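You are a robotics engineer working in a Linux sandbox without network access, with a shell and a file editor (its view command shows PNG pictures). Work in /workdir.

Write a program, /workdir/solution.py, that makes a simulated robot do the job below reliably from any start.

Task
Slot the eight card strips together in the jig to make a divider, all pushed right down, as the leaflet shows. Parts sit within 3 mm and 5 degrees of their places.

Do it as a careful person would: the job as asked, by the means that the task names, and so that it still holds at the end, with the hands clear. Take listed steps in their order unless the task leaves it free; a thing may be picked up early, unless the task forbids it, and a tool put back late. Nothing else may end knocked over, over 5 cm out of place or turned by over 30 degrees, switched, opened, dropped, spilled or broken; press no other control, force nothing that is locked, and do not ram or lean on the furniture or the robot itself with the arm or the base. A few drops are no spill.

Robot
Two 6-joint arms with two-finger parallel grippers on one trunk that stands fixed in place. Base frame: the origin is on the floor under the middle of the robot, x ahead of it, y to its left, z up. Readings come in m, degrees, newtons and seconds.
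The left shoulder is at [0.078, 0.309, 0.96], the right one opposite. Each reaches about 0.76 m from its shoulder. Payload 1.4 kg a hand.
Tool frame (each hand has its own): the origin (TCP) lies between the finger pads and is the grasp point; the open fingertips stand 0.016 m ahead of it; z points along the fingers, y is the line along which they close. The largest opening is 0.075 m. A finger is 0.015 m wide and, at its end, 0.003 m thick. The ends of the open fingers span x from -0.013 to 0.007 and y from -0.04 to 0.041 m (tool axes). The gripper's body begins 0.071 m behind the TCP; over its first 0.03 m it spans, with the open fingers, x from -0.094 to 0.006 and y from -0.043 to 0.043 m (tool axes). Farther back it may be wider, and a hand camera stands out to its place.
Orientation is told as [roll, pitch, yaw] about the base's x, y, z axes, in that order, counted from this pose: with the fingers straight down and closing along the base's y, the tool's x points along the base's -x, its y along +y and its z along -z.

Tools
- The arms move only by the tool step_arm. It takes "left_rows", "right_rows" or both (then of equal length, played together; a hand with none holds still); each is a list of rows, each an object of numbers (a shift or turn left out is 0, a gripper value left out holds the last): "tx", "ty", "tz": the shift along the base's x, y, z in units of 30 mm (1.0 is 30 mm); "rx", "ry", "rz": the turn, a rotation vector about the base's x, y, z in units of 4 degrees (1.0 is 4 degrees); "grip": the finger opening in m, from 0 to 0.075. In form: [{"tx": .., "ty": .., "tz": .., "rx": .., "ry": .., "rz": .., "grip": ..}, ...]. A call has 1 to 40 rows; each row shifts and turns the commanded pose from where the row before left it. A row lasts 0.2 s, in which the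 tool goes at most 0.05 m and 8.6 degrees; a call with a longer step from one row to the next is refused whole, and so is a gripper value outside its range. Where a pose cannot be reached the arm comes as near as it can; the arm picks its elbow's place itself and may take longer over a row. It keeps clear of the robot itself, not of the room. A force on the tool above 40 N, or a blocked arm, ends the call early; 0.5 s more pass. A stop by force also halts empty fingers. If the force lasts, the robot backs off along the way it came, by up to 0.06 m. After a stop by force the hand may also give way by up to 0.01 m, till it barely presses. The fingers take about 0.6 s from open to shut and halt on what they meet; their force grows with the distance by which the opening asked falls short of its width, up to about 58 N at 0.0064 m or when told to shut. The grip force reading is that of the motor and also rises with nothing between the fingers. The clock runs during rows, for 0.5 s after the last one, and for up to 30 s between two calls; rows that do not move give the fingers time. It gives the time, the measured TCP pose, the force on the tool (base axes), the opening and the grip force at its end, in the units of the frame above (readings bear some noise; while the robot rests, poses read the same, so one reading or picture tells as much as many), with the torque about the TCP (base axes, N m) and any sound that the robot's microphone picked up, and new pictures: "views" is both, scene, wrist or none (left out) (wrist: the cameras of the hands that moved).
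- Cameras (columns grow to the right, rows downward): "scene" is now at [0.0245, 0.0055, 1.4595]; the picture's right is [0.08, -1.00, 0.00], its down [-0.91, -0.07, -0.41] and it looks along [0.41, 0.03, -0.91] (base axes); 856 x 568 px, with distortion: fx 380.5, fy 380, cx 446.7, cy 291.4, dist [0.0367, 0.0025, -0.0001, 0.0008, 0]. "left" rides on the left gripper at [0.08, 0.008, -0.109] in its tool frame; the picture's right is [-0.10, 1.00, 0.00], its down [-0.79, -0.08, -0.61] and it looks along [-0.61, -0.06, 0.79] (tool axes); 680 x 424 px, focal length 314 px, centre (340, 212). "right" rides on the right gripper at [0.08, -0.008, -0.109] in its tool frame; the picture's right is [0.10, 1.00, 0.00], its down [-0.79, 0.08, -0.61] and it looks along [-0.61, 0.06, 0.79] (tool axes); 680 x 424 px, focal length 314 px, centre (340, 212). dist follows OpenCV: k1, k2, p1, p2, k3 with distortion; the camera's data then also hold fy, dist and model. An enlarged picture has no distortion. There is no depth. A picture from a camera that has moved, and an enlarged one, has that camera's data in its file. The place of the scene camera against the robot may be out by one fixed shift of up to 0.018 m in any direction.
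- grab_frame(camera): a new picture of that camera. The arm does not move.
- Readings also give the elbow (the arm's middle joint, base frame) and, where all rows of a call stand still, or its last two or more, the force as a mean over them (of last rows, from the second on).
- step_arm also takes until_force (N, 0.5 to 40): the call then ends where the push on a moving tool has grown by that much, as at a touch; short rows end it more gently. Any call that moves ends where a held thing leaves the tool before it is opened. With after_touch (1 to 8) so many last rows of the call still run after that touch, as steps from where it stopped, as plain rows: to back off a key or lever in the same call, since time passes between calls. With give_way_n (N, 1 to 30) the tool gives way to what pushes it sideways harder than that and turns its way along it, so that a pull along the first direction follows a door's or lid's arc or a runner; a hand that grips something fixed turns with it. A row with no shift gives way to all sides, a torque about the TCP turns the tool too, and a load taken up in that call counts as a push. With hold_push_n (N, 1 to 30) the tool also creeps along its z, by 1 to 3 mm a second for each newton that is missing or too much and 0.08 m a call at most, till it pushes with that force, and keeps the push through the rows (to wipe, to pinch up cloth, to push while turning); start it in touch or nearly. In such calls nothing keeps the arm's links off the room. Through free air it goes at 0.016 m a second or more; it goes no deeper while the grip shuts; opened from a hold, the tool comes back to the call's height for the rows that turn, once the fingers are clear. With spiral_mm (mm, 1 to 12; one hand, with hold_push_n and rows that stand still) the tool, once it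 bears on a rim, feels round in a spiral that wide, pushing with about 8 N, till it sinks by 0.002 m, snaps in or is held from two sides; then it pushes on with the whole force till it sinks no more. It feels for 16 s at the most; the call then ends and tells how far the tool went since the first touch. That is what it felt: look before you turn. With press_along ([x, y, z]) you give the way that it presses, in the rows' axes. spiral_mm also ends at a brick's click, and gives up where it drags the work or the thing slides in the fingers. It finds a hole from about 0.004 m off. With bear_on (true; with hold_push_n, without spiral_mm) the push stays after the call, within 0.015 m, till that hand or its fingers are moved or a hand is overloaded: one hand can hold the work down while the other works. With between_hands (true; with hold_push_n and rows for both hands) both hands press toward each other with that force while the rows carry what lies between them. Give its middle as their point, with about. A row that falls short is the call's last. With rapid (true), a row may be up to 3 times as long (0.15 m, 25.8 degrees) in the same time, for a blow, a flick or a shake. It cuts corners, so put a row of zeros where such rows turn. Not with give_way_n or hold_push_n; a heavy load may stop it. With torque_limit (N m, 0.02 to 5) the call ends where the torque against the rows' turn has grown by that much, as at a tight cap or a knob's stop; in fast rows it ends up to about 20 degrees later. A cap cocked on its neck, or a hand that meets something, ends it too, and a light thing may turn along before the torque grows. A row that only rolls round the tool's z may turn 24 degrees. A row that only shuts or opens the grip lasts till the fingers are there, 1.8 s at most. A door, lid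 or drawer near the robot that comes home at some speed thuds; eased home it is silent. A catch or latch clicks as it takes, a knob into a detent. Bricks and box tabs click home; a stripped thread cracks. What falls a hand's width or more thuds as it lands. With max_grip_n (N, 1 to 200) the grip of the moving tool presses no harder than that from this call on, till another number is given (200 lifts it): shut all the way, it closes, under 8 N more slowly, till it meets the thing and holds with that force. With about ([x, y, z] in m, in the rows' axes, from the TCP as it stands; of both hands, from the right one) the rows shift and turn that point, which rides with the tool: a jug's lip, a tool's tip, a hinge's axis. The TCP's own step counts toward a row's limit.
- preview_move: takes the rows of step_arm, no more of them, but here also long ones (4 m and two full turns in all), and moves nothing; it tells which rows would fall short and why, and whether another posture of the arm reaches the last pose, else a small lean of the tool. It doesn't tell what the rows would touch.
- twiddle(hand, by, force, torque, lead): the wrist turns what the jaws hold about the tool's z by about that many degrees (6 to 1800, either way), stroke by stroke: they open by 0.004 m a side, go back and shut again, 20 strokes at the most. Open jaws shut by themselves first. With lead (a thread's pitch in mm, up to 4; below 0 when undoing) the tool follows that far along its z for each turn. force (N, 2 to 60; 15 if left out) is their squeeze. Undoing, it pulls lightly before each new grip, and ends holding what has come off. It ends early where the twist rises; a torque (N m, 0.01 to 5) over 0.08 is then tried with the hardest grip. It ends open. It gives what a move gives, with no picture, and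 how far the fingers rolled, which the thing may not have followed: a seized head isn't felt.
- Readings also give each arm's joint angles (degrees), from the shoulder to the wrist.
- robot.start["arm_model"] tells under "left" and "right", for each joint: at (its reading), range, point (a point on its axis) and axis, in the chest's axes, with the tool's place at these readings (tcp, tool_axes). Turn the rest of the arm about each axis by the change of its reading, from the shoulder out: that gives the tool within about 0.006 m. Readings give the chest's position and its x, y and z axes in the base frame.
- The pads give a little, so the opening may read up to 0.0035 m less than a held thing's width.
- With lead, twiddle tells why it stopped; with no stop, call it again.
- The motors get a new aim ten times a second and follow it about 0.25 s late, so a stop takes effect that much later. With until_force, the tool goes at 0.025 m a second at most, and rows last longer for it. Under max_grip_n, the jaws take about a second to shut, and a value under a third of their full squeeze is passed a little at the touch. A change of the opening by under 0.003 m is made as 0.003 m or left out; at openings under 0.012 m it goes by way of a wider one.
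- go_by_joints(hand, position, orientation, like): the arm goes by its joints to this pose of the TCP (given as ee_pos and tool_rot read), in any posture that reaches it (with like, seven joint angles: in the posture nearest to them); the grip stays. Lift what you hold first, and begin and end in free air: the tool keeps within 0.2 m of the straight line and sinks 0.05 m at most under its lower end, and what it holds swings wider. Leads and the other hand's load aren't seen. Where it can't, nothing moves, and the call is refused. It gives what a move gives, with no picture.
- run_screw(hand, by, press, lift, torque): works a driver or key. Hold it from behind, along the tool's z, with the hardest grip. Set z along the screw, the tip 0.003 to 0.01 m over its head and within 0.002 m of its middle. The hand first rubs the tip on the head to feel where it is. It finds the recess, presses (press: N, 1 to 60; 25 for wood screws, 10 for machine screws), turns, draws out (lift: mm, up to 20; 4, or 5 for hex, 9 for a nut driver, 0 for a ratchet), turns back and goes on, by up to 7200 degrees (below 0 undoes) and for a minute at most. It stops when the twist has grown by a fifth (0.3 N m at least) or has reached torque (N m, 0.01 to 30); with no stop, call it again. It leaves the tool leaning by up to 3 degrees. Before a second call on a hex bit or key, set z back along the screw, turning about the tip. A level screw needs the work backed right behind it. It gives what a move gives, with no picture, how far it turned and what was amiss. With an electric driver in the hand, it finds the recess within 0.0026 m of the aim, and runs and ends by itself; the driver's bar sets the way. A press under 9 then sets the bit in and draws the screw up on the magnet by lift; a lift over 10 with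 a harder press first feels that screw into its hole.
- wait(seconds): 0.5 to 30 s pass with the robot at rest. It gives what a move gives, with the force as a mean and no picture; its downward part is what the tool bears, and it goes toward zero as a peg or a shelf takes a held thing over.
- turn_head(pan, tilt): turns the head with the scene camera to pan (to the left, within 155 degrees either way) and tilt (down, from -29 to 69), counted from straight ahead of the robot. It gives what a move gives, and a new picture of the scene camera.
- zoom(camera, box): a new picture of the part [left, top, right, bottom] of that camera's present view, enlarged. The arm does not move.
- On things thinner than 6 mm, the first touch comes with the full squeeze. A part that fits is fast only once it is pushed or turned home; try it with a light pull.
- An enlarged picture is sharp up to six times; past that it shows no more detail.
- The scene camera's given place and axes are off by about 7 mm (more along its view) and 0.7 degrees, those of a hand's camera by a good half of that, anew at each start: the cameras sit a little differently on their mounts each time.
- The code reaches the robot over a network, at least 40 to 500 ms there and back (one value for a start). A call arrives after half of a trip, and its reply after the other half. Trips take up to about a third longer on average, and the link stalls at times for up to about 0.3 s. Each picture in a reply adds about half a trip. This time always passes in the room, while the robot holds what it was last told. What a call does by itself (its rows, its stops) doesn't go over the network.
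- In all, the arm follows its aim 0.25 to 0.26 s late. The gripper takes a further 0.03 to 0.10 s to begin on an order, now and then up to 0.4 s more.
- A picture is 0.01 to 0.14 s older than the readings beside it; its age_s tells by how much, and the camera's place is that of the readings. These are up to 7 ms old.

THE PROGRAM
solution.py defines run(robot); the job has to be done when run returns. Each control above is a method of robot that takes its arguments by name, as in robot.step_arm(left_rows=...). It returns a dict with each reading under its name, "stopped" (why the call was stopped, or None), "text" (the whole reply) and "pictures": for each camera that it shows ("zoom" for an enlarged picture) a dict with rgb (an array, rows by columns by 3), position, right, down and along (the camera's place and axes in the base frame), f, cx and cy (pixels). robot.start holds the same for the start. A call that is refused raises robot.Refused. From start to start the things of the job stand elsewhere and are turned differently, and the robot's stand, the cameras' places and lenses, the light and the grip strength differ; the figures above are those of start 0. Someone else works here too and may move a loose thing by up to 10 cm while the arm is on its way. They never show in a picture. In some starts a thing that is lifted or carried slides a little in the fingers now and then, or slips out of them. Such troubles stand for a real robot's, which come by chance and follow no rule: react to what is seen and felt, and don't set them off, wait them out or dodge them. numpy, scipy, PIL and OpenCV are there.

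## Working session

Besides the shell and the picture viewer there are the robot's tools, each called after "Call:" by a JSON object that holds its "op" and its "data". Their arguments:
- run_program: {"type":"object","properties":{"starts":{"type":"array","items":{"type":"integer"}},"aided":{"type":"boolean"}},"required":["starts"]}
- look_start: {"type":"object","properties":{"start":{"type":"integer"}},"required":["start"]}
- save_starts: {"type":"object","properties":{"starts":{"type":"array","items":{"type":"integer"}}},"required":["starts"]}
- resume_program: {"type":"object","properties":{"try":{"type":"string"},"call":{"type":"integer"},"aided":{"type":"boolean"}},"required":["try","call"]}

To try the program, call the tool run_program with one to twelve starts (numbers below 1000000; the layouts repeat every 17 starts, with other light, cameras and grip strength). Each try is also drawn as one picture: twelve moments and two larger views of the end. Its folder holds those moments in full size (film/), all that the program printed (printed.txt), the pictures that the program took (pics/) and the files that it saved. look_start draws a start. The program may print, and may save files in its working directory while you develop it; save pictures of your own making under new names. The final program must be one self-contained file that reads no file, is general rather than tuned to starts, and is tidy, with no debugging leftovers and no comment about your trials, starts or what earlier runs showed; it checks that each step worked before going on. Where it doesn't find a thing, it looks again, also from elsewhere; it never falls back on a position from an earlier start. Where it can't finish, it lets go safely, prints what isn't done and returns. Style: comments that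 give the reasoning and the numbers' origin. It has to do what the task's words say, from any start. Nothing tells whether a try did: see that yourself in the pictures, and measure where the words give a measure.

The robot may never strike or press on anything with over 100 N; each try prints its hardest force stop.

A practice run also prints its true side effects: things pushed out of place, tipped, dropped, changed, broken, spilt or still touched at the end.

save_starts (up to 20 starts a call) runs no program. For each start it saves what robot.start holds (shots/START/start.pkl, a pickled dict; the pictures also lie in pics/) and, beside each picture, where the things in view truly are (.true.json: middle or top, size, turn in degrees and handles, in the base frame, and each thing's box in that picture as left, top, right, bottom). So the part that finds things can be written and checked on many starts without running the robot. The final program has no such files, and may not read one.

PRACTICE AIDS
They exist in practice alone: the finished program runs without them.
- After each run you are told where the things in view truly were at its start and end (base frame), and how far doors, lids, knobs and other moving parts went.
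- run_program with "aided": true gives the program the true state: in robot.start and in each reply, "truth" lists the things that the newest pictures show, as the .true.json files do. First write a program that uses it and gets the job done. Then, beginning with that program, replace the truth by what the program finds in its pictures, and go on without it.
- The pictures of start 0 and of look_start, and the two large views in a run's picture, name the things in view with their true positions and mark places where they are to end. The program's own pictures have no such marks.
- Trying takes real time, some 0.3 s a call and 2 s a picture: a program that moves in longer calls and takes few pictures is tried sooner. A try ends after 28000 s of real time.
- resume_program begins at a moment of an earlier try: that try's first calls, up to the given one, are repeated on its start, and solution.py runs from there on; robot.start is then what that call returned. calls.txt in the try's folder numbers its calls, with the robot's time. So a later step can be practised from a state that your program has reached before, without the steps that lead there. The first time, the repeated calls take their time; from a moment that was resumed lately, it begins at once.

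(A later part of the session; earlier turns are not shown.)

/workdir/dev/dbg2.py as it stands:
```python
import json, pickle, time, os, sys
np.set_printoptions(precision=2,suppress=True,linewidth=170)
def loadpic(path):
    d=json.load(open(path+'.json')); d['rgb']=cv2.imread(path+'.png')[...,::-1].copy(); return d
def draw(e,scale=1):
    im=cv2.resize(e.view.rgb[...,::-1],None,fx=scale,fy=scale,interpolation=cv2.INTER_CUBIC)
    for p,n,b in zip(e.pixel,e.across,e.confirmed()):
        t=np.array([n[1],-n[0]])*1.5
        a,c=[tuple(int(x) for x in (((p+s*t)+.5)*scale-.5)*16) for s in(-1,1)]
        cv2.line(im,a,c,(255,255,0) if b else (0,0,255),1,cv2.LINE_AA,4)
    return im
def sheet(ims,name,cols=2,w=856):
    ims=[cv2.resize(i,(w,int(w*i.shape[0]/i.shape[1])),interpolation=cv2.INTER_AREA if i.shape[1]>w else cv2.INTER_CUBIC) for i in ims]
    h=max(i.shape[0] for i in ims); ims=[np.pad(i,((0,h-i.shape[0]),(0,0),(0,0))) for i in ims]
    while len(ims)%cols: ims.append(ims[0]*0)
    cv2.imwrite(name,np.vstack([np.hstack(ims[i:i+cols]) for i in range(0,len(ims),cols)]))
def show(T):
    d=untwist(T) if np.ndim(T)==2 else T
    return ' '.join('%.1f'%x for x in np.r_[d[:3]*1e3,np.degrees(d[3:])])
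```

```bash
cd /workdir && ls && wc -l src/*.py dev/hook.py && cat runs/017_start50/log.txt | head -80; cat runs/017_start41/log.txt | head -80; cat solution.py | head -80
```

```text
__pycache__
build.sh
dev
pics
runs
shots
solution.py
src
src_v1
src_v2
src_v3
start0
view
  103 src/p1_geometry.py
  146 src/p2_shapes.py
  316 src/p3_vision.py
  254 src/p4_arm.py
  606 src/p5_job.py
   81 dev/hook.py
 1506 total
left [-35.  40.  80.  25.  90.   0.] [0.5  0.61 0.87]
travel     1.7   0.0 |   1.5   0.2 |   1.5   0.2 |   1.4   0.3  dq [ 0.04 -0.39  0.61 -0.32 -0.01  0.12]
creep      3.1  -0.3 |   3.1  -0.3 |   3.1  -0.3 |   3.1  -0.4  dq [-0.01 -0.38  0.52  0.26 -0.01 -0.01]
creep      2.9  -4.0 |   2.9  -4.0 |   2.8  -3.9 |   2.8  -3.8  dq [0.13 0.12 0.36 0.22 0.21 0.03]
creep      1.6  -5.5 |   1.7  -5.6 |   1.7  -5.5 |   1.7  -5.5  dq [ 0.13  0.44  0.27 -0.11  0.18  0.11]
left [-35.  55.  45.  50.  90.   0.] [0.53 0.63 0.9 ]
travel     1.1   2.3 |   1.0   2.4 |   1.0   2.4 |   1.0   2.4  dq [ 0.14 -0.13 -0.24  0.17  0.17  0.12]
creep      2.4  -3.5 |   2.2  -3.5 |   2.2  -3.6 |   2.2  -3.6  dq [ 0.01  0.35 -0.1   0.55  0.05 -0.07]
creep      5.2  -9.9 |   5.1  -9.8 |   5.0  -9.6 |   4.9  -9.5  dq [ 0.09  0.32  1.12 -0.03 -0.   -0.18]
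creep      1.5  -7.0 |   1.5  -7.0 |   1.6  -6.9 |   1.6  -6.9  dq [ 0.05  0.26  0.89 -0.55  0.12  0.05]
left [-35.  60.  33.  62.  80.  30.] [0.55 0.58 0.91]
travel     0.6   0.3 |   0.6   0.4 |   0.6   0.5 |   0.6   0.5  dq [ 0.09 -0.41  0.71 -0.55  0.1  -0.1 ]
creep      3.4  -9.5 |   3.4  -9.4 |   3.4  -9.3 |   3.3  -9.2  dq [ 0.13  0.24  1.34 -0.47  0.08 -0.05]
creep      1.9  -5.9 |   1.9  -5.9 |   1.9  -5.9 |   1.9  -5.9  dq [0.07 0.37 0.4  0.02 0.19 0.02]
creep      2.3  -8.6 |   2.2  -8.5 |   2.2  -8.4 |   2.1  -8.3  dq [ 0.05  0.16  1.36 -0.71  0.14 -0.09]
left [-40.  62.  26.  70.  70.  50.] [0.54 0.59 0.94]
travel     1.4  -0.3 |   1.3  -0.3 |   1.2  -0.3 |   1.2  -0.4  dq [ 0.23 -0.33  0.66 -0.63  0.48  0.01]
creep      1.6  -8.4 |   1.5  -8.3 |   1.5  -8.3 |   1.5  -8.3  dq [ 0.03  0.5   0.64 -0.19  0.32 -0.14]
creep      0.6  -7.4 |   0.3  -7.7 |   0.4  -7.7 |   0.4  -7.7  dq [ 0.03  0.89 -0.16  0.06  0.19 -0.09]
creep      0.3   0.1 |   0.2  -0.0 |   0.2  -0.0 |   0.2  -0.0  dq [ 0.04  0.32 -0.66  0.37  0.1  -0.16]
right [35. 40. 80. 25. 90.  0.] [0.5  0.01 0.87]
travel     1.5  -0.3 |   1.4  -0.2 |   1.4  -0.1 |   1.4  -0.1  dq [-0.12 -0.26  0.43 -0.17 -0.11 -0.02]
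creep      2.1  -0.9 |   2.0  -0.9 |   1.9  -0.8 |   1.9  -0.7  dq [-0.08 -0.13  0.22  0.21  0.01  0.02]
creep      2.0  -2.0 |   2.0  -2.0 |   1.9  -2.0 |   1.8  -1.9  dq [0.01 0.06 0.09 0.34 0.07 0.08]
creep      1.3  -5.3 |   1.3  -5.3 |   1.3  -5.3 |   1.3  -5.2  dq [ 0.02  0.31  0.5  -0.41  0.07  0.09]
right [35. 55. 45. 50. 90.  0.] [0.53 0.03 0.9 ]
travel     1.4  -0.2 |   0.9   0.0 |   0.9   0.0 |   0.9  -0.1  dq [-0.08 -0.12  0.22 -0.1   0.01  0.01]
creep      2.9  -6.0 |   2.8  -5.9 |   2.8  -5.8 |   2.7  -5.7  dq [-0.03  0.17  0.69 -0.07  0.03  0.06]
creep      2.2  -4.6 |   2.2  -4.6 |   2.2  -4.5 |   2.2  -4.5  dq [-0.    0.22  0.36  0.12  0.05  0.08]
creep      0.4  -3.2 |   0.3  -3.2 |   0.3  -3.2 |   0.3  -3.2  dq [-0.02  0.19  0.31 -0.41 -0.01 -0.02]
right [35. 60. 33. 62. 80. 30.] [0.49 0.06 0.91]
travel     2.3   1.4 |   2.2   1.5 |   2.1   1.4 |   2.1   1.3  dq [-0.14 -0.41  0.48 -0.34  0.18 -0.26]
creep      2.5  -8.8 |   2.5  -8.8 |   2.5  -8.8 |   2.6  -8.8  dq [-0.15  0.72  0.34 -0.03  0.14 -0.06]
creep      2.9  -9.0 |   3.3 -12.1 |   3.3 -12.1 |   3.4 -12.0  dq [-0.11  1.02  0.36  0.13  0.19 -0.06]
creep      1.6  -4.9 |   1.5  -4.8 |   1.5  -4.8 |   1.5  -4.8  dq [-0.05  0.63 -0.33  0.44  0.1   0.01]
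right [40. 62. 26. 70. 70. 50.] [0.43 0.12 0.94]
travel     2.3   1.5 |   2.3   1.5 |   2.4   1.5 |   2.3   1.4  dq [-0.18  0.19 -0.75  0.39  0.17  0.02]
creep      2.4  -9.3 |   2.4  -9.3 |   2.4  -9.3 |   2.5  -9.2  dq [-0.08  0.12  1.56 -0.67  0.25 -0.13]
creep      3.2 -12.3 |   3.0 -12.1 |   3.0 -11.9 |   3.0 -11.8  dq [ 0.08  0.53  1.29 -0.38  0.23  0.05]
creep      0.8  -0.2 |   0.7  -0.3 |   0.7  -0.3 |   0.7  -0.3  dq [-0.02  0.11 -0.22  0.1   0.15 -0.02]
left [-35.  40.  80.  25.  90.   0.] [0.5  0.61 0.87]
travel     0.4  -0.3 |   0.3  -0.2 |   0.2  -0.1 |   0.3  -0.0  dq [-0.01 -0.14  0.31 -0.36 -0.08  0.15]
creep      2.3  -1.1 |   2.3  -1.2 |   2.3  -1.2 |   2.3  -1.2  dq [ 0.04 -0.07  0.15  0.43  0.   -0.13]
creep      1.7  -2.2 |   1.6  -2.2 |   1.6  -2.2 |   1.6  -2.2  dq [-0.03  0.15  0.02  0.34 -0.02 -0.03]
creep      0.5  -4.1 |   0.5  -4.1 |   0.6  -4.0 |   0.6  -3.9  dq [-0.04  0.5  -0.03 -0.27 -0.09 -0.12]
left [-35.  55.  45.  50.  90.   0.] [0.53 0.63 0.9 ]
travel     1.7   3.6 |   1.5   3.7 |   1.8   3.7 |   1.8   3.7  dq [ 0.08 -0.35 -0.04 -0.1  -0.21  0.15]
creep      2.0  -2.9 |   1.8  -2.9 |   1.8  -2.8 |   1.7  -2.7  dq [ 0.06  0.52 -0.61  0.79 -0.12 -0.04]
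creep      1.8  -4.1 |   1.8  -4.2 |   1.8  -4.2 |   1.8  -4.1  dq [ 0.    0.39 -0.04  0.35 -0.1  -0.18]
creep      1.3  -2.7 |   1.3  -2.7 |   1.4  -2.6 |   1.4  -2.5  dq [-0.05  0.33 -0.04 -0.39 -0.03 -0.22]
left [-35.  60.  33.  62.  80.  30.] [0.55 0.58 0.91]
travel     0.6   1.9 |   0.6   2.0 |   0.7   2.0 |   0.7   2.0  dq [ 0.13 -0.45  0.43 -0.3   0.29  0.29]
creep      0.4  -1.7 |   0.6  -1.7 |   0.6  -1.6 |   0.6  -1.6  dq [ 0.04  0.46 -0.61  0.3   0.25 -0.03]
creep      2.3  -6.4 |   2.4  -6.4 |   2.4  -6.4 |   2.4  -6.4  dq [-0.04  0.62 -0.02  0.42  0.19  0.04]
creep      0.6  -1.9 |   0.3  -2.4 |   0.3  -2.4 |   0.1  -2.3  dq [ 0.05  0.3  -0.16  0.08  0.2   0.  ]
left [-40.  62.  26.  70.  70.  50.] [0.54 0.59 0.94]
travel     1.6  -0.0 |   1.9   1.5 |   1.9   1.5 |   2.0   1.6  dq [ 0.13  0.42 -1.3   0.33  0.62 -0.06]
creep      2.0  -8.2 |   1.8  -8.1 |   1.9  -7.9 |   1.8  -7.8  dq [-0.08  0.95 -0.38  0.36  0.35 -0.07]
creep      2.9  -7.9 |   2.6  -7.9 |   2.7  -7.8 |   2.6  -7.7  dq [-0.16  0.84 -0.18  0.3   0.32 -0.15]
creep      1.4  -5.8 |   1.4  -5.8 |   1.4  -5.8 |   1.3  -5.8  dq [-0.06  0.25  0.63 -0.4   0.23 -0.22]
right [35. 40. 80. 25. 90.  0.] [0.5  0.01 0.87]
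travel     1.2  -0.8 |   1.2  -0.7 |   1.1  -0.7 |   1.1  -0.7  dq [-0.04 -0.19  0.45 -0.26  0.1   0.13]
creep      4.3  -3.4 |   4.3  -3.4 |   4.1  -3.3 |   4.1  -3.2  dq [-0.09 -0.18  0.71  0.18  0.07  0.09]
creep      2.3  -3.0 |   2.2  -3.0 |   2.2  -2.9 |   2.1  -2.9  dq [ 0.04  0.01  0.46 -0.06  0.02  0.03]
creep      2.4  -5.8 |   2.3  -5.8 |   2.2  -5.7 |   2.2  -5.6  dq [-0.01  0.28  0.56 -0.23 -0.01 -0.  ]
right [35. 55. 45. 50. 90.  0.] [0.53 0.03 0.9 ]
travel     0.6   1.6 |   0.6   1.6 |   0.7   1.6 |   0.7   1.5  dq [-0.02 -0.19 -0.02  0.21  0.04  0.07]
creep      3.7  -5.8 |   3.6  -5.8 |   3.6  -5.7 |   3.5  -5.6  dq [0.04 0.16 0.63 0.22 0.12 0.04]
creep      0.6  -1.5 |   0.6  -1.6 |   0.6  -1.5 |   0.6  -1.5  dq [ 0.01  0.26 -0.25  0.31  0.1   0.01]
creep      0.3  -2.4 |   0.6  -2.4 |   0.5  -2.3 |   0.4  -2.1  dq [ 0.02  0.17  0.08 -0.04  0.11  0.02]
right [35. 60. 33. 62. 80. 30.] [0.49 0.06 0.91]
travel     1.6  -1.0 |   1.9  -0.1 |   1.8  -0.0 |   1.8   0.1  dq [-0.03 -0.11  0.06  0.19  0.35 -0.42]
creep      2.9  -9.4 |   2.7  -9.3 |   2.8  -9.3 |   2.8  -9.3  dq [ 0.07  0.08  1.68 -0.77  0.32  0.02]
creep      3.9 -11.0 |   3.9 -11.0 |   3.8 -10.8 |   3.8 -10.7  dq [ 0.02  0.33  1.43 -0.43  0.37  0.11]
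creep      1.3  -5.6 |   1.3  -5.6 |   1.3  -5.5 |   1.3  -5.5  dq [-0.02 -0.12  1.36 -0.86  0.21 -0.04]
right [40. 62. 26. 70. 70. 50.] [0.43 0.12 0.94]
travel     2.4 -10.9 |   2.3 -10.7 |   2.3 -10.6 |   2.3 -10.6  dq [ 0.01  0.65  0.75  0.01  0.44 -0.  ]
creep      3.1  -8.6 |   3.1  -8.6 |   3.1  -8.6 |   3.1  -8.5  dq [ 0.04 -0.15  1.9  -0.62  0.29 -0.01]
creep      2.2  -7.9 |   2.0  -7.8 |   2.0  -7.7 |   2.0  -7.6  dq [ 0.05  0.26  0.93 -0.24  0.33  0.09]
creep      1.5  -1.6 |   1.4  -1.6 |   1.3  -1.5 |   1.3  -1.4  dq [ 0.01 -0.4   0.95 -0.36  0.26 -0.15]
"""Slots eight card strips together in a jig to make a divider.

The strips with their slots up go into the jig's rails first, then those with their slots down go
across them. The arms know their own pose only to a centimetre and some degrees, and a slot's mouth
forgives under 3 mm, so each grip and each entry is lined up by sight: solid models of the jig, the
racks, the strips and the fingers are fitted to the edges in the head's and the hand's pictures.

Poses are 4 x 4 matrices in metres in the base frame; angles are in degrees; shapes are given in mm.
"""
from collections import namedtuple
from contextlib import suppress
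from itertools import product

import cv2
import numpy as np
from scipy.ndimage import gaussian_filter1d
from scipy.spatial.transform import Rotation

MM = 1e-3
X, Y, Z = np.eye(3)


class Trouble(Exception):
    """A step has not worked; the text says what was seen or felt."""


# ---------------------------------------------------------------------------------------------------
# Poses
# ---------------------------------------------------------------------------------------------------

def unit(v):
    v = np.asarray(v, float)
    return v / np.linalg.norm(v, axis=-1, keepdims=True)


def wrap(degrees):
    return (degrees + 180.0) % 360.0 - 180.0


def pose(R=None, p=(0, 0, 0)):
    T = np.eye(4)
    if R is not None:
        T[:3, :3] = R
    T[:3, 3] = p
    return T


def turn(axis, degrees):
    return Rotation.from_rotvec(axis * np.radians(degrees)).as_matrix()


def shift(x=0.0, y=0.0, z=0.0):
    return pose(None, (x, y, z))


def level(x, y, z, yaw):
    return pose(turn(Z, yaw), (x, y, z))


def yaw_of(T):
    return np.degrees(np.arctan2(T[1, 0], T[0, 0]))


def inv(T):
    return pose(T[:3, :3].T, -T[:3, :3].T @ T[:3, 3])


def carry(T, points):
    return np.asarray(points) @ T[:3, :3].T + T[:3, 3]


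def twist(d):
    """The pose of a shift d[:3] and a rotation vector d[3:] (radians)."""
    return pose(Rotation.from_rotvec(d[3:]).as_matrix(), d[:3])


def untwist(T):
    return np.r_[T[:3, 3], Rotation.from_matrix(T[:3, :3]).as_rotvec()]
```

```bash
cd /workdir && cat src/p1_geometry.py src/p2_shapes.py
```

```text
"""Slots eight card strips together in a jig to make a divider.

The strips with their slots up go into the jig's rails first, then those with their slots down go
across them. The arms know their own pose only to a centimetre and some degrees, and a slot's mouth
forgives under 3 mm, so each grip and each entry is lined up by sight: solid models of the jig, the
racks, the strips and the fingers are fitted to the edges in the head's and the hand's pictures.

Poses are 4 x 4 matrices in metres in the base frame; angles are in degrees; shapes are given in mm.
"""
from collections import namedtuple
from contextlib import suppress
from itertools import product

import cv2
import numpy as np
from scipy.ndimage import gaussian_filter1d
from scipy.spatial.transform import Rotation

MM = 1e-3
X, Y, Z = np.eye(3)


class Trouble(Exception):
    """A step has not worked; the text says what was seen or felt."""


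# ---------------------------------------------------------------------------------------------------
# Poses
# ---------------------------------------------------------------------------------------------------

def unit(v):
    v = np.asarray(v, float)
    return v / np.linalg.norm(v, axis=-1, keepdims=True)


def wrap(degrees):
    return (degrees + 180.0) % 360.0 - 180.0


def pose(R=None, p=(0, 0, 0)):
    T = np.eye(4)
    if R is not None:
        T[:3, :3] = R
    T[:3, 3] = p
    return T


def turn(axis, degrees):
    return Rotation.from_rotvec(axis * np.radians(degrees)).as_matrix()


def shift(x=0.0, y=0.0, z=0.0):
    return pose(None, (x, y, z))


def level(x, y, z, yaw):
    return pose(turn(Z, yaw), (x, y, z))


def yaw_of(T):
    return np.degrees(np.arctan2(T[1, 0], T[0, 0]))


def inv(T):
    return pose(T[:3, :3].T, -T[:3, :3].T @ T[:3, 3])


def carry(T, points):
    return np.asarray(points) @ T[:3, :3].T + T[:3, 3]


def twist(d):
    """The pose of a shift d[:3] and a rotation vector d[3:] (radians)."""
    return pose(Rotation.from_rotvec(d[3:]).as_matrix(), d[:3])


def untwist(T):
    return np.r_[T[:3, 3], Rotation.from_matrix(T[:3, :3]).as_rotvec()]


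def difference(A, B):
    """The shift and the rotation vector (radians), in base axes, that take pose A to pose B."""
    return np.r_[B[:3, 3] - A[:3, 3], Rotation.from_matrix(B[:3, :3] @ A[:3, :3].T).as_rotvec()]


def moved(T, d):
    """Pose T after such a difference."""
    return pose(Rotation.from_rotvec(d[3:]).as_matrix() @ T[:3, :3], T[:3, 3] + d[:3])


class Frame:
    """A pose relative to a parent frame, with the convex pieces of the body that it carries."""

    def __init__(self, T, parent=None, shape=()):
        self.T, self.parent, self.shape = np.array(T, float), parent, shape

    def world(self):
        return self.T if self.parent is None else self.parent.world() @ self.T

    def chain(self):
        return [self] + (self.parent.chain() if self.parent else [])


# ---------------------------------------------------------------------------------------------------
# Shapes and colours, measured in the cameras' pictures
# ---------------------------------------------------------------------------------------------------

TABLE = 0.74                                # height of the table top
COLOURS = dict(table=(200, 196, 190), wood=(170, 126, 72), card=(160, 122, 72), green=(58, 104, 68),
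               blue=(48, 74, 116), grey=(92, 92, 96), finger=(62, 61, 60))
SLOTS = (-82.5, -27.5, 27.5, 82.5)          # along a strip, and along the jig's rails
RACK_SLOTS = (-66.0, -22.0, 22.0, 66.0)
HALF_LENGTH, HEIGHT, SLOT_DEPTH = 95.6, 55.5, 28.3      # of a strip
PLATE, TEETH_TOP, RAIL_TOP = 18.2, 40.2, 45.8           # the jig's floor, and its rails, over the table
RACK_FLOOR, RACK_TOP = 8.3, 28.3            # where strips stand in a rack, and the top of its combs
JIG_SIZE, RACK_SIZE = (113.8, 107.7), (110.0, 94.8)     # half sizes of the bases


class Piece:
    """A convex solid between two polygons with matching corners (mm)."""

    def __init__(self, first, second, material):
        n = len(first)
        self.vertices = V = np.vstack([first, second]) * MM
        ring = [(i, (i + 1) % n) for i in range(n)]
        self.edges = np.array(ring + [(a + n, b + n) for a, b in ring] + [(i, i + n) for i in range(n)])
        a, b, c = V[np.array([(a, b, a + n) for a, b in ring] + [(0, 1, 2), (n, n + 1, n + 2)]).T]
        normals = unit(np.cross(b - a, c - a))
        self.normals = normals * np.sign(((a - V.mean(0)) * normals).sum(1))[:, None]
        self.offsets = (self.normals * a).sum(1)
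        self.material = list(COLOURS).index(material)


def prism(outline, axis, lo, hi, material):
    return Piece(*(np.insert(np.array(outline, float), axis, h, 1) for h in (lo, hi)), material)


def box(x0, x1, y0, y1, z0, z1, material):
    return prism([(x0, y0), (x1, y0), (x1, y1), (x0, y1)], 2, z0, z1, material)


def comb(slots, gap, end, root, top, bevel, end_bevel=None):
    """Outlines of the teeth between slots of half width gap; a bevel is (width, height)."""
    outlines = []
    for a, b in zip([-end] + [s + gap for s in slots], [s - gap for s in slots] + [end]):
        (wa, ha), (wb, hb) = (end_bevel if end_bevel and abs(side) == end else bevel for side in (a, b))
        outlines.append([(a, root), (b, root), (b, top - hb), (b - wb, top), (a + wa, top), (a, top - ha)])
    return outlines


def jig_shape():
    """Origin on the table under the middle; x runs from rail to rail, as the lower strips do."""
    x, y = JIG_SIZE
    pieces = [box(-x, x, -y, y, 3.4, PLATE, 'wood')]    # its rounded lower edge shows that high
    for s in (-1, 1):
        wall = [(95.8 * s, PLATE), (110 * s, PLATE), (110 * s, RAIL_TOP), (99 * s, RAIL_TOP), (95.8 * s, TEETH_TOP)]
        pieces.append(prism(wall, 1, -103.7, 103.7, 'green'))
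        pieces += [prism(tooth, 0, 86.4 * s, 95.8 * s, 'green') for tooth in comb(SLOTS, 1.7, 103.7, PLATE, TEETH_TOP, (2.1, 4.4))]
    return pieces


def rack_shape(felt):
    """Origin on the table under the middle; x runs along the strips."""
    x, y = RACK_SIZE
    pieces = [box(-x, x, -y, y, 0, 7, 'wood'), box(3.9 - x, x - 3.9, 3.9 - y, y - 3.9, 6, 7.9, felt)]
    for middle in (-55, 55):
        pieces += [prism(tooth, 0, middle - 8.2, middle + 8.2, 'wood') for tooth in comb(RACK_SLOTS, 1.8, 88, 7, RACK_TOP, (1.9, 5.9))]
    return pieces


def strip_shape(slots_up):
    """Origin at the middle of the lower edge; x runs along the strip, y through it."""
    root, x = HEIGHT - SLOT_DEPTH, HALF_LENGTH
    outlines = [[(-x, root), (x, root), (x, 1), (x - 1, 0), (1 - x, 0), (-x, 1)]]
    outlines += comb(SLOTS, 1.3, x, root, HEIGHT, (2.55, 6.8), (1.2, 2.3))
    return [prism([(u, z if slots_up else HEIGHT - z) for u, z in o], 1, -1.11, 1.11, 'card') for o in outlines]


def finger_shape(side):
    """A finger in the tool's axes with its pad on y = 0, from cuts across it: (z, back x, outer y)."""
    cuts = [(12.4, -2.8, 2.1), (2, -15.2, 4.2), (-10, -25.1, 5.9), (-24, -36.2, 11.1), (-44, -44, 19.7), (-54, -52, 23.5)]
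    outlines = []
    for z, back, outer in cuts:
        inner = (0.11 - 0.0417 * z) * side      # the pads lean together towards the tips
        outlines.append([(back, inner, z), (7.9, inner, z), (7.9, outer * side, z), (back, outer * side, z)])
    return [Piece(a, b, 'finger') for a, b in zip(outlines, outlines[1:])]


LOWER, UPPER = 'lower', 'upper'
STRIP_SHAPES = {LOWER: strip_shape(True), UPPER: strip_shape(False)}


class Strip(Frame):
    """rest is the pose in its seat or in the fingers that it keeps close to."""

    def __init__(self, kind, T, parent):
        super().__init__(T, parent, STRIP_SHAPES[kind])
        self.kind, self.rest = kind, self.T


def ends(T):
    """The lower corners of a strip at pose T."""
    return carry(T, [(-HALF_LENGTH * MM, 0, 0), (HALF_LENGTH * MM, 0, 0)])


class Seat:
    """A place for a strip in a stand, and the strip that is in it.

    rim is the height (mm) over the seat at which a strip is clear of the stand; gates are those at which
    a strip that is off its line is caught.
    """

    def __init__(self, stand, kind, T, rim, *gates):
        self.stand, self.kind, self.T, self.rim, self.gates, self.strip = stand, kind, T, rim, gates, None

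    def world(self):
        return self.stand.T @ self.T

    def fill(self):
        self.strip = Strip(self.kind, self.T, self.stand)

    def miss(self, strip):
        """How far the lower corners of a strip are from their places: along, across and up."""
        corners = ends(inv(self.world()) @ strip.world())
        return corners[corners[:, 0].argsort()] - ends(np.eye(4))


class Stand(Frame):
    """The jig, or the rack with felt of that colour. The blue one holds the strips with their slots up."""

    def __init__(self, name, T):
        super().__init__(T, None, jig_shape() if name == 'jig' else rack_shape(name))
        self.name, self.size = name, np.array(JIG_SIZE if name == 'jig' else RACK_SIZE) * MM
        if name == 'jig':
            self.seats = [Seat(self, LOWER, level(0, s * MM, PLATE * MM, 0), RAIL_TOP - PLATE, TEETH_TOP - PLATE) for s in SLOTS]
            self.seats += [Seat(self, UPPER, level(s * MM, 0, PLATE * MM, 90), HEIGHT, HEIGHT, HEIGHT - SLOT_DEPTH) for s in SLOTS]
        else:
            kind, depth = LOWER if name == 'blue' else UPPER, RACK_TOP - RACK_FLOOR
            self.seats = [Seat(self, kind, shift(0, s * MM, RACK_FLOOR * MM), depth, depth) for s in RACK_SLOTS]

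    def filled(self):
        return [seat for seat in self.seats if seat.strip]

    def bodies(self):
        return [self] + [seat.strip for seat in self.filled()]

    def corners(self, margin=0.0, heights=(0.0,)):
        x, y = self.size + margin
        return np.array([(a * x, b * y, z) for z in heights for a, b in ((-1, -1), (1, -1), (1, 1), (-1, 1))])
```

```bash
cd /workdir && cat src/p3_vision.py
```

```text
# ---------------------------------------------------------------------------------------------------
# Fitting the shapes to the edges in pictures
# ---------------------------------------------------------------------------------------------------

DARK = 25.0     # added before the logarithm, so that the grain of dark faces doesn't pass for edges


def camera_pose(picture):
    axes = np.array([picture['right'], picture['down'], picture['along']], float).T
    return pose(Rotation.from_matrix(axes).as_matrix(), picture['position'])


class View:
    """A picture without lens distortion, and the frame of the camera that took it."""

    def __init__(self, picture, camera):
        rgb = np.asarray(picture['rgb'])
        self.f, centre = picture['f'], np.array([picture['cx'], picture['cy']], float)
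        if picture.get('dist') is not None:
            K = np.array([[self.f, 0, centre[0]], [0, picture.get('fy', self.f), centre[1]], [0, 0, 1]])
            square = K.copy()
            square[1, 1] = self.f
            rgb = cv2.undistort(rgb, K, np.array(picture['dist']), None, square)
        self.centre = centre - 0.5      # the cameras count from a pixel's corner, arrays from its middle
        self.rgb, self.camera = rgb, camera
        self.size = np.array(rgb.shape[1::-1])
        self.log = np.log(rgb.astype(np.float32) + DARK)

    def pixels(self, points):
        """Where points in the camera's own axes show."""
        return self.f * points[..., :2] / np.maximum(points[..., 2:], 1e-3) + self.centre

    def project(self, points):
        return self.pixels(carry(inv(self.camera.world()), points))

    def cast(self, bodies, pixels):
        """The depth, material, face normal and body that the ray of each pixel meets."""
        to_camera = inv(self.camera.world())
        rays = np.c_[(pixels - self.centre) / self.f, np.ones(len(pixels))]
        depth, material = np.full(len(rays), 9.0), np.zeros(len(rays), int)
        normal, owner = np.tile(Z, (len(rays), 1)), np.full(len(rays), -1)
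        u, v = pixels.T
        for k, body in enumerate(bodies):
            W = body.world()
            T = to_camera @ W
            for piece in body.shape:
                corners = self.pixels(carry(T, piece.vertices))
                lo, hi = corners.min(0), corners.max(0)
                near = np.flatnonzero((u >= lo[0]) & (u <= hi[0]) & (v >= lo[1]) & (v <= hi[1]))
                if not len(near):
                    continue
                n = piece.normals @ T[:3, :3].T
                slope = rays[near] @ n.T + 1e-12
                t = (piece.offsets + n @ T[:3, 3]) / slope
                entries = np.where(slope < 0, t, -9)
                face, enter = entries.argmax(1), entries.max(1)
                hit = (enter < np.where(slope > 0, t, 9).min(1)) & (enter > 0) & (enter < depth[near])
                i = near[hit]
                depth[i], material[i], owner[i] = enter[hit], piece.material, k
                normal[i] = piece.normals[face[hit]] @ W[:3, :3].T
        return depth, material, normal, owner


def expected_colour(material, normal):
    """Log colour of faces. The light comes from above: upright ones show 0.58 as bright as level ones."""
    shade = 0.58 + 0.42 * np.clip(normal[:, 2], -0.3, 1)
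    return np.log(np.array(list(COLOURS.values()), float)[material] * shade[:, None] + DARK)


def hue(colour):
    return colour - colour.mean(-1, keepdims=True)


def steps(slope, step, faint):
    """Peaks in rows of colour slopes that are like each row's expected step: their strengths (0 to 1) and
    their places within a pixel. Shading changes all channels alike and is forgiven; a wrong hue is not."""
    contrast = np.linalg.norm(step, axis=1, keepdims=True) + 1e-9
    way = (step / contrast).astype(np.float32)[:, None]
    along = (slope * way).sum(2)
    wrong = np.linalg.norm(hue(slope - along[..., None] * way)[:, 2:-2], axis=2)
    left, mid, right = along[:, 1:-3], along[:, 2:-2], along[:, 3:-1]
    strength = np.tanh(mid / (faint + 0.05 * contrast)) ** 2 * np.exp(-(wrong / (0.3 * abs(mid) + 0.01)) ** 2)
    fraction = 0.5 * (left - right) / np.minimum(left - 2 * mid + right, -1e-6)
    return np.where((mid > left) & (mid >= right) & (mid > 0.02), [strength, fraction], 0).astype(np.float32)


# A view, the bodies whose edges are looked for in it, and those that only hide them.
Sight = namedtuple('Sight', 'view bodies blockers')


class Edges:
    """Points on the edges that a view should show, with what the picture holds within reach pixels across each."""

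    def __init__(self, sight, reach=3, spacing=7.0):
        self.sight, self.view, self.bodies, self.reach = sight, sight.view, list(sight.bodies), reach
        points, owner, tangent = self.sample(spacing)
        pixel, across = self.view.pixels(points), tangent @ np.array([[0.0, 1.0], [-1.0, 0.0]])
        solids = self.bodies + list(sight.blockers)

        # An edge shows where its own body lies on one side, nothing in front, and the two faces differ.
        (d0, m0, n0, o0), (d1, m1, n1, o1) = (self.view.cast(solids, pixel + s * across) for s in (-0.25, 0.25))
        depth, apart = points[:, 2], abs(d0 - d1) > 8 * MM
        own = ((abs(d0 - depth) < 1.5 * MM) & (o0 == owner)) | ((abs(d1 - depth) < 1.5 * MM) & (o1 == owner))
        keep = own & (np.minimum(d0, d1) > depth - 2.5 * MM) & ((m0 != m1) | ((n0 * n1).sum(1) < 0.99) | apart)
        points, owner, tangent, pixel, across, apart = (a[keep] for a in (points, owner, tangent, pixel, across, apart))

        # A face under two pixels wide blurs away, so the colours are those a little off the edge.
        before, after = (expected_colour(*self.view.cast(solids, pixel + s * across)[1:3]) for s in (-1.3, 1.3))
        step = after - before
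        # Shadows decide whether a strip is lighter or darker than the card or wood behind it.
        either = apart & np.array([isinstance(b, Strip) for b in self.bodies])[owner] & (np.linalg.norm(hue(step), axis=1) < 0.15)
        step[either] = 0.2
        keep = np.linalg.norm(step, axis=1) > 0.3
        self.owner, self.pixel, self.across = owner[keep], pixel[keep], across[keep]
        self.points = carry(self.view.camera.world(), points[keep])
        self.peak, self.place = self.respond(tangent[keep], step[keep], either[keep])

    def sample(self, spacing):
        """Points along all edges of the bodies (camera axes), evenly spaced in the picture."""
        to_camera = inv(self.view.camera.world())
        ends = [carry(to_camera @ b.world(), np.vstack([p.vertices[p.edges] for p in b.shape])) for b in self.bodies]
        owner, ends = np.repeat(np.arange(len(ends)), [len(e) for e in ends]), np.vstack(ends)
        ahead = ends[:, :, 2].max(1) > 0.04
        for a in (0, 1):    # cut edges off 3 cm before the camera
            near = ahead & (ends[:, a, 2] < 0.03)
            p, q = ends[near, a], ends[near, 1 - a]
            ends[near, a] = p + (q - p) * ((0.03 - p[:, 2]) / (q[:, 2] - p[:, 2]))[:, None]
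        span = np.diff(self.view.pixels(ends), axis=1)[:, 0]
        length = np.linalg.norm(span, axis=1)
        count = np.where(ahead & (length > 4), np.ceil(length / spacing), 0).astype(int)
        edge = np.repeat(np.arange(len(ends)), count)
        s = (np.arange(len(edge)) - np.repeat(np.cumsum(count) - count, count) + 0.5) / count[edge]
        a, b = ends[edge, 0], ends[edge, 1]
        points = a + (b - a) * (s * a[:, 2] / (s * a[:, 2] + (1 - s) * b[:, 2]))[:, None]
        pixel = self.view.pixels(points)
        inside = ((pixel > 3) & (pixel < self.view.size - 4)).all(1)
        edge = edge[inside]
        return points[inside], owner[edge], span[edge] / length[edge, None]

    def respond(self, tangent, step, either):
        """The strength (0 to 1) and the exact place of each colour step of the expected kind."""
        offsets = np.arange(-self.reach - 2, self.reach + 3, dtype=np.float32)
        if not len(step):
            return np.zeros((2, 0, len(offsets) - 4), np.float32)
        line = self.pixel[:, None] + offsets[None, :, None] * self.across[:, None]
        profile = sum(cv2.remap(self.view.log, (line + k * tangent[:, None]).astype(np.float32), None, cv2.INTER_LINEAR,
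                                borderMode=cv2.BORDER_REPLICATE) for k in (-1.5, 0, 1.5)) / 3
        slope = gaussian_filter1d(profile, 0.9, axis=1, order=1)
        plain, other = steps(slope, step, 0.04), steps(hue(slope), hue(step), 0.025)
        # A shadow can take away the step in brightness between two faces, but not that in hue.
        other[0] *= np.linalg.norm(hue(step), axis=1, keepdims=True) > 0.25
        other[:, either] = steps(slope[either], -step[either], 0.04)
        strength, fraction = np.where(plain[0] > other[0], plain, other)
        return strength, offsets[2:-2] + fraction

    def jacobian(self, frames):
        """Pixels across each edge for each of the frames' six small motions in their own axes."""
        C = self.view.camera.world()
        p = carry(inv(C), self.points)
        gradient = np.c_[self.across, -(self.across * p[:, :2]).sum(1) / p[:, 2]] * (self.view.f / p[:, 2:]) @ C[:3, :3].T
        columns = []
        for frame in frames:
            share = np.array([frame in b.chain() for b in self.bodies], float)[self.owner] - (frame in self.view.camera.chain())
            W = frame.world()
            local = gradient @ W[:3, :3]
            columns.append(np.c_[local, np.cross(carry(inv(W), self.points), local)] * share[:, None])
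        return np.hstack(columns)

    def match(self, offset, blur):
        """For points moved across by offset: the weight, place and best strength of the steps near them."""
        w = self.peak * np.exp(-0.5 * ((self.place - offset[:, None]) / blur) ** 2)
        total = w.sum(1)
        return total / (total + 0.15), (w * self.place).sum(1) / (total + 1e-9), w.max(1, initial=0)

    def confirmed(self):
        return self.match(np.zeros(len(self.owner)), 1.2)[2] > 0.2


def tally(edges, *bodies):
    """The share of these bodies' edge points that the pictures confirm, and the number of points."""
    hits = np.concatenate([e.confirmed()[np.array([b in bodies for b in e.bodies])[e.owner]] for e in edges])
    return hits.sum() / max(len(hits), 1), len(hits)


def support(edges):
    """How well the pictures bear a fit out: its confirmed points, less half of the others."""
    return sum((1.5 * e.confirmed() - 0.5).sum() for e in edges)


def likeness(edges, stand):
    """How well a stand fits: over 0.7 where it is, under 0.5 elsewhere. Its rows of slots also match a slot
    off, so the edges along its worse pair of sides count for half."""
    points, hits = abs(carry(inv(stand.T), edges.points)), edges.confirmed()
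    sides = [points[:, k] > stand.size[k] - 5 * MM for k in (0, 1)]
    return (hits.sum() / (len(hits) + 1) + min((hits[side].sum() + 1) / (side.sum() + 2) for side in sides)) / 2


def fit(sights, free, reaches, tries=3000, expected=None):
    """Moves frames till the bodies' edges lie on those in the pictures; returns each sight's Edges.

    free maps each frame to how far off it may be: six standard deviations in its own axes (mm, degrees).
    They count from where it is now, or from its pose in expected. reaches tells for each round how many
    pixels it looks across; with tries, the first round begins with a search.
    """
    frames, start = list(free), [(expected or {}).get(f, f.T) for f in free]
    sd = np.concatenate([np.r_[np.array(s[:3]) * MM, np.radians(s[3:])] for s in free.values()]) + 1e-9
    for stage, reach in enumerate(reaches):
        wide = stage == 0 and tries
        edges = [Edges(sight, reach, 10.0 if wide else 6.0) for sight in sights]
        J = [e.jacobian(frames) * sd for e in edges]
        gone = np.concatenate([untwist(inv(s) @ f.T) for s, f in zip(start, frames)]) / sd
        guesses = [0 * gone] + (search(edges, J, gone, tries) if wide else [])
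        blurs = (3, 2.5, 2, 1.5, 1.5, 1.2, 1.2) if reach > 5 else (1.5, 1.2, 1, 0.8, 0.8)
        _, x = max((refine(edges, J, gone, x, blurs) for x in guesses), key=lambda result: result[0])
        for frame, d in zip(frames, (x * sd).reshape(-1, 6)):
            frame.T = frame.T @ twist(d)
    return [Edges(sight) for sight in sights]


def refine(edges, J, gone, x, blurs):
    """Weighted least squares from the guess x (standard deviations) on ever sharper edges: score and result."""
    for blur in blurs:
        H, g, score = np.eye(len(x)), -gone, -((gone + x) ** 2).sum()
        for e, j in zip(edges, J):
            weight, place, best = e.match(j @ x, blur)
            weight = weight * 0.3 / blur ** 2       # neighbours on an edge err alike, so each counts for less
            H, g, score = H + j.T @ (j * weight[:, None]), g + j.T @ (weight * place), score + best.sum()
        x = np.linalg.solve(H, g)
    return score, x


def search(edges, J, gone, tries):
    """Random search from blurred to sharp edges; returns the three best distinct guesses."""
    rng, reach = np.random.default_rng(0), edges[0].reach
    peak, J = np.vstack([e.peak for e in edges]), np.vstack(J).astype(np.float32)
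    if not len(J):
        return []
    pick = rng.permutation(len(J))[:500]
    share, peak, J = len(J) / len(pick), peak[pick], J[pick]
    rows, gap = np.arange(len(J))[:, None] * (2 * reach + 3), np.arange(2 * reach + 1)
    metric = J.T @ J / len(J)       # the mean square of pixels that a change of the guess makes
    x = np.vstack([0 * gone, rng.normal(size=(tries, len(gone))) - gone])
    for blur in np.geomspace(max(reach / 6, 2.5), 1.5, 5):
        kernel = np.exp(-0.5 * ((gap[:, None] - gap) / blur) ** 2).astype(np.float32)
        table = np.pad(np.tanh(1.5 * peak @ kernel), ((0, 0), (1, 1))).ravel()
        index = np.clip((J @ x.T.astype(np.float32) + reach + 1.5).astype(int), 0, 2 * reach + 2)
        score = table[index + rows].sum(0) * share - ((x + gone) ** 2).sum(1)
        best = []
        for i in np.argsort(-score)[:300]:
            if len(best) < 10 and all((x[i] - b) @ metric @ (x[i] - b) > 0.5 * blur ** 2 for b in best):
                best.append(x[i])
        spread = np.linalg.cholesky(np.linalg.inv(metric * len(gone) / (2.5 * blur ** 2) + 4 * np.eye(len(gone))))
        around = np.repeat(best, tries // 20, 0)
        x = np.vstack([best, around + rng.normal(size=around.shape) @ spread.T])
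    return best[:3]


# ---------------------------------------------------------------------------------------------------
# Finding the jig and the racks anywhere on the table, by their colours
# ---------------------------------------------------------------------------------------------------

CELL = 5 * MM
MAP_X, MAP_Y = np.arange(0.05, 0.9, CELL), np.arange(-0.75, 0.75, CELL)    # all that the arms can reach


def colour_maps(view):
    """Maps of the table from above, at half the stands' height: how far each cell shows each colour."""
    x, y = np.meshgrid(MAP_X, MAP_Y, indexing='ij')
    pixel = view.project(np.stack([x, y, np.full(x.shape, TABLE + 0.025)], -1)).astype(np.float32)
    rgb = np.log(cv2.remap(cv2.GaussianBlur(view.rgb, (0, 0), 0.8), pixel, None, cv2.INTER_LINEAR) + 8.0)
    # The table is the brightest large thing before the robot; its colour takes the camera's cast out.
    middle = rgb[(abs(x - 0.47) < 0.12) & (abs(y) < 0.5)]
    r, g, b = np.moveaxis(rgb - np.median(middle[middle.sum(1) > np.percentile(middle.sum(1), 65)], axis=0), -1, 0)

    def over(value, lo, hi):
        return np.clip((value - lo) / (hi - lo), 0, 1)
    neutral = 1 - over(np.maximum(abs(r - b), abs(g - r)), 0.12, 0.25)
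    return dict(wood=over(r - b, 0.25, 0.45) * over(r - g, 0.0, 0.1), green=over(g - np.maximum(r, b), 0.08, 0.2),
                blue=over(b - r, 0.2, 0.4) * over(b - g, 0.05, 0.15), grey=neutral * over(-g, 0.55, 0.75),
                table=neutral * over(g, -0.75, -0.45))


def likely_places(maps, name, count=2):
    """The places (x, y, yaw) where the colours look most like the jig or like the rack with that felt."""
    size = JIG_SIZE if name == 'jig' else RACK_SIZE
    grid = np.arange(-0.2, 0.201, CELL) / MM
    scores, yaws = [], np.arange(0, 180, 5)
    for yaw in yaws:
        u, v = abs(np.stack(np.meshgrid(grid, grid, indexing='ij'), -1) @ turn(Z, yaw)[:2, :2]).transpose(2, 0, 1)
        beyond = np.maximum(u - size[0], v - size[1])

        def mean(colour, region):
            return cv2.filter2D(colour.astype(np.float32), -1, (region / region.sum()).astype(np.float32))
        score = 0.7 * mean(maps['table'], (beyond > 10) & (beyond < 30))
        if name == 'jig':
            score += mean(maps['green'], (u > 85) & (beyond < 0)) + 0.5 * mean(maps['wood'] - maps['green'], (u < 75) & (beyond < 0))
        else:
            # Strips hide much of the felt, so a quarter of each colour is enough.
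            felt, wood = mean(maps[name], beyond < 0), mean(maps['wood'], beyond < 0)
            score += felt + wood + 2 * np.minimum(np.minimum(felt, wood), 0.25) - 3 * mean(maps['green'], beyond < 0)
        scores.append(score)
    best, which = np.max(scores, 0), np.argmax(scores, 0)
    # The racks are alike but for their felt; at least a twelfth of the blue one shows blue, and none of the rest.
    best[(cv2.blur(maps['blue'], (35, 35)) > 0.03) != (name == 'blue')] -= 1
    places = []
    for _ in range(count):
        i, j = np.unravel_index(best.argmax(), best.shape)
        places.append((MAP_X[i], MAP_Y[j], yaws[which[i, j]]))
        best[np.hypot(MAP_X[:, None] - MAP_X[i], MAP_Y - MAP_Y[j]) < 0.1] = -9
    return places


def front_edge(maps, T):
    """The x of the table's edge before a place on it. The maps lie 25 mm higher, where it shows 1 cm nearer."""
    covered = (maps['table'] + maps['wood'] + maps['green'])[:, abs(MAP_Y - T[1, 3]) < 0.3].clip(0, 1).mean(1)
    return MAP_X[(covered < 0.35) & (MAP_X < T[0, 3] - 0.08)].max(initial=MAP_X[0]) + 0.01
```

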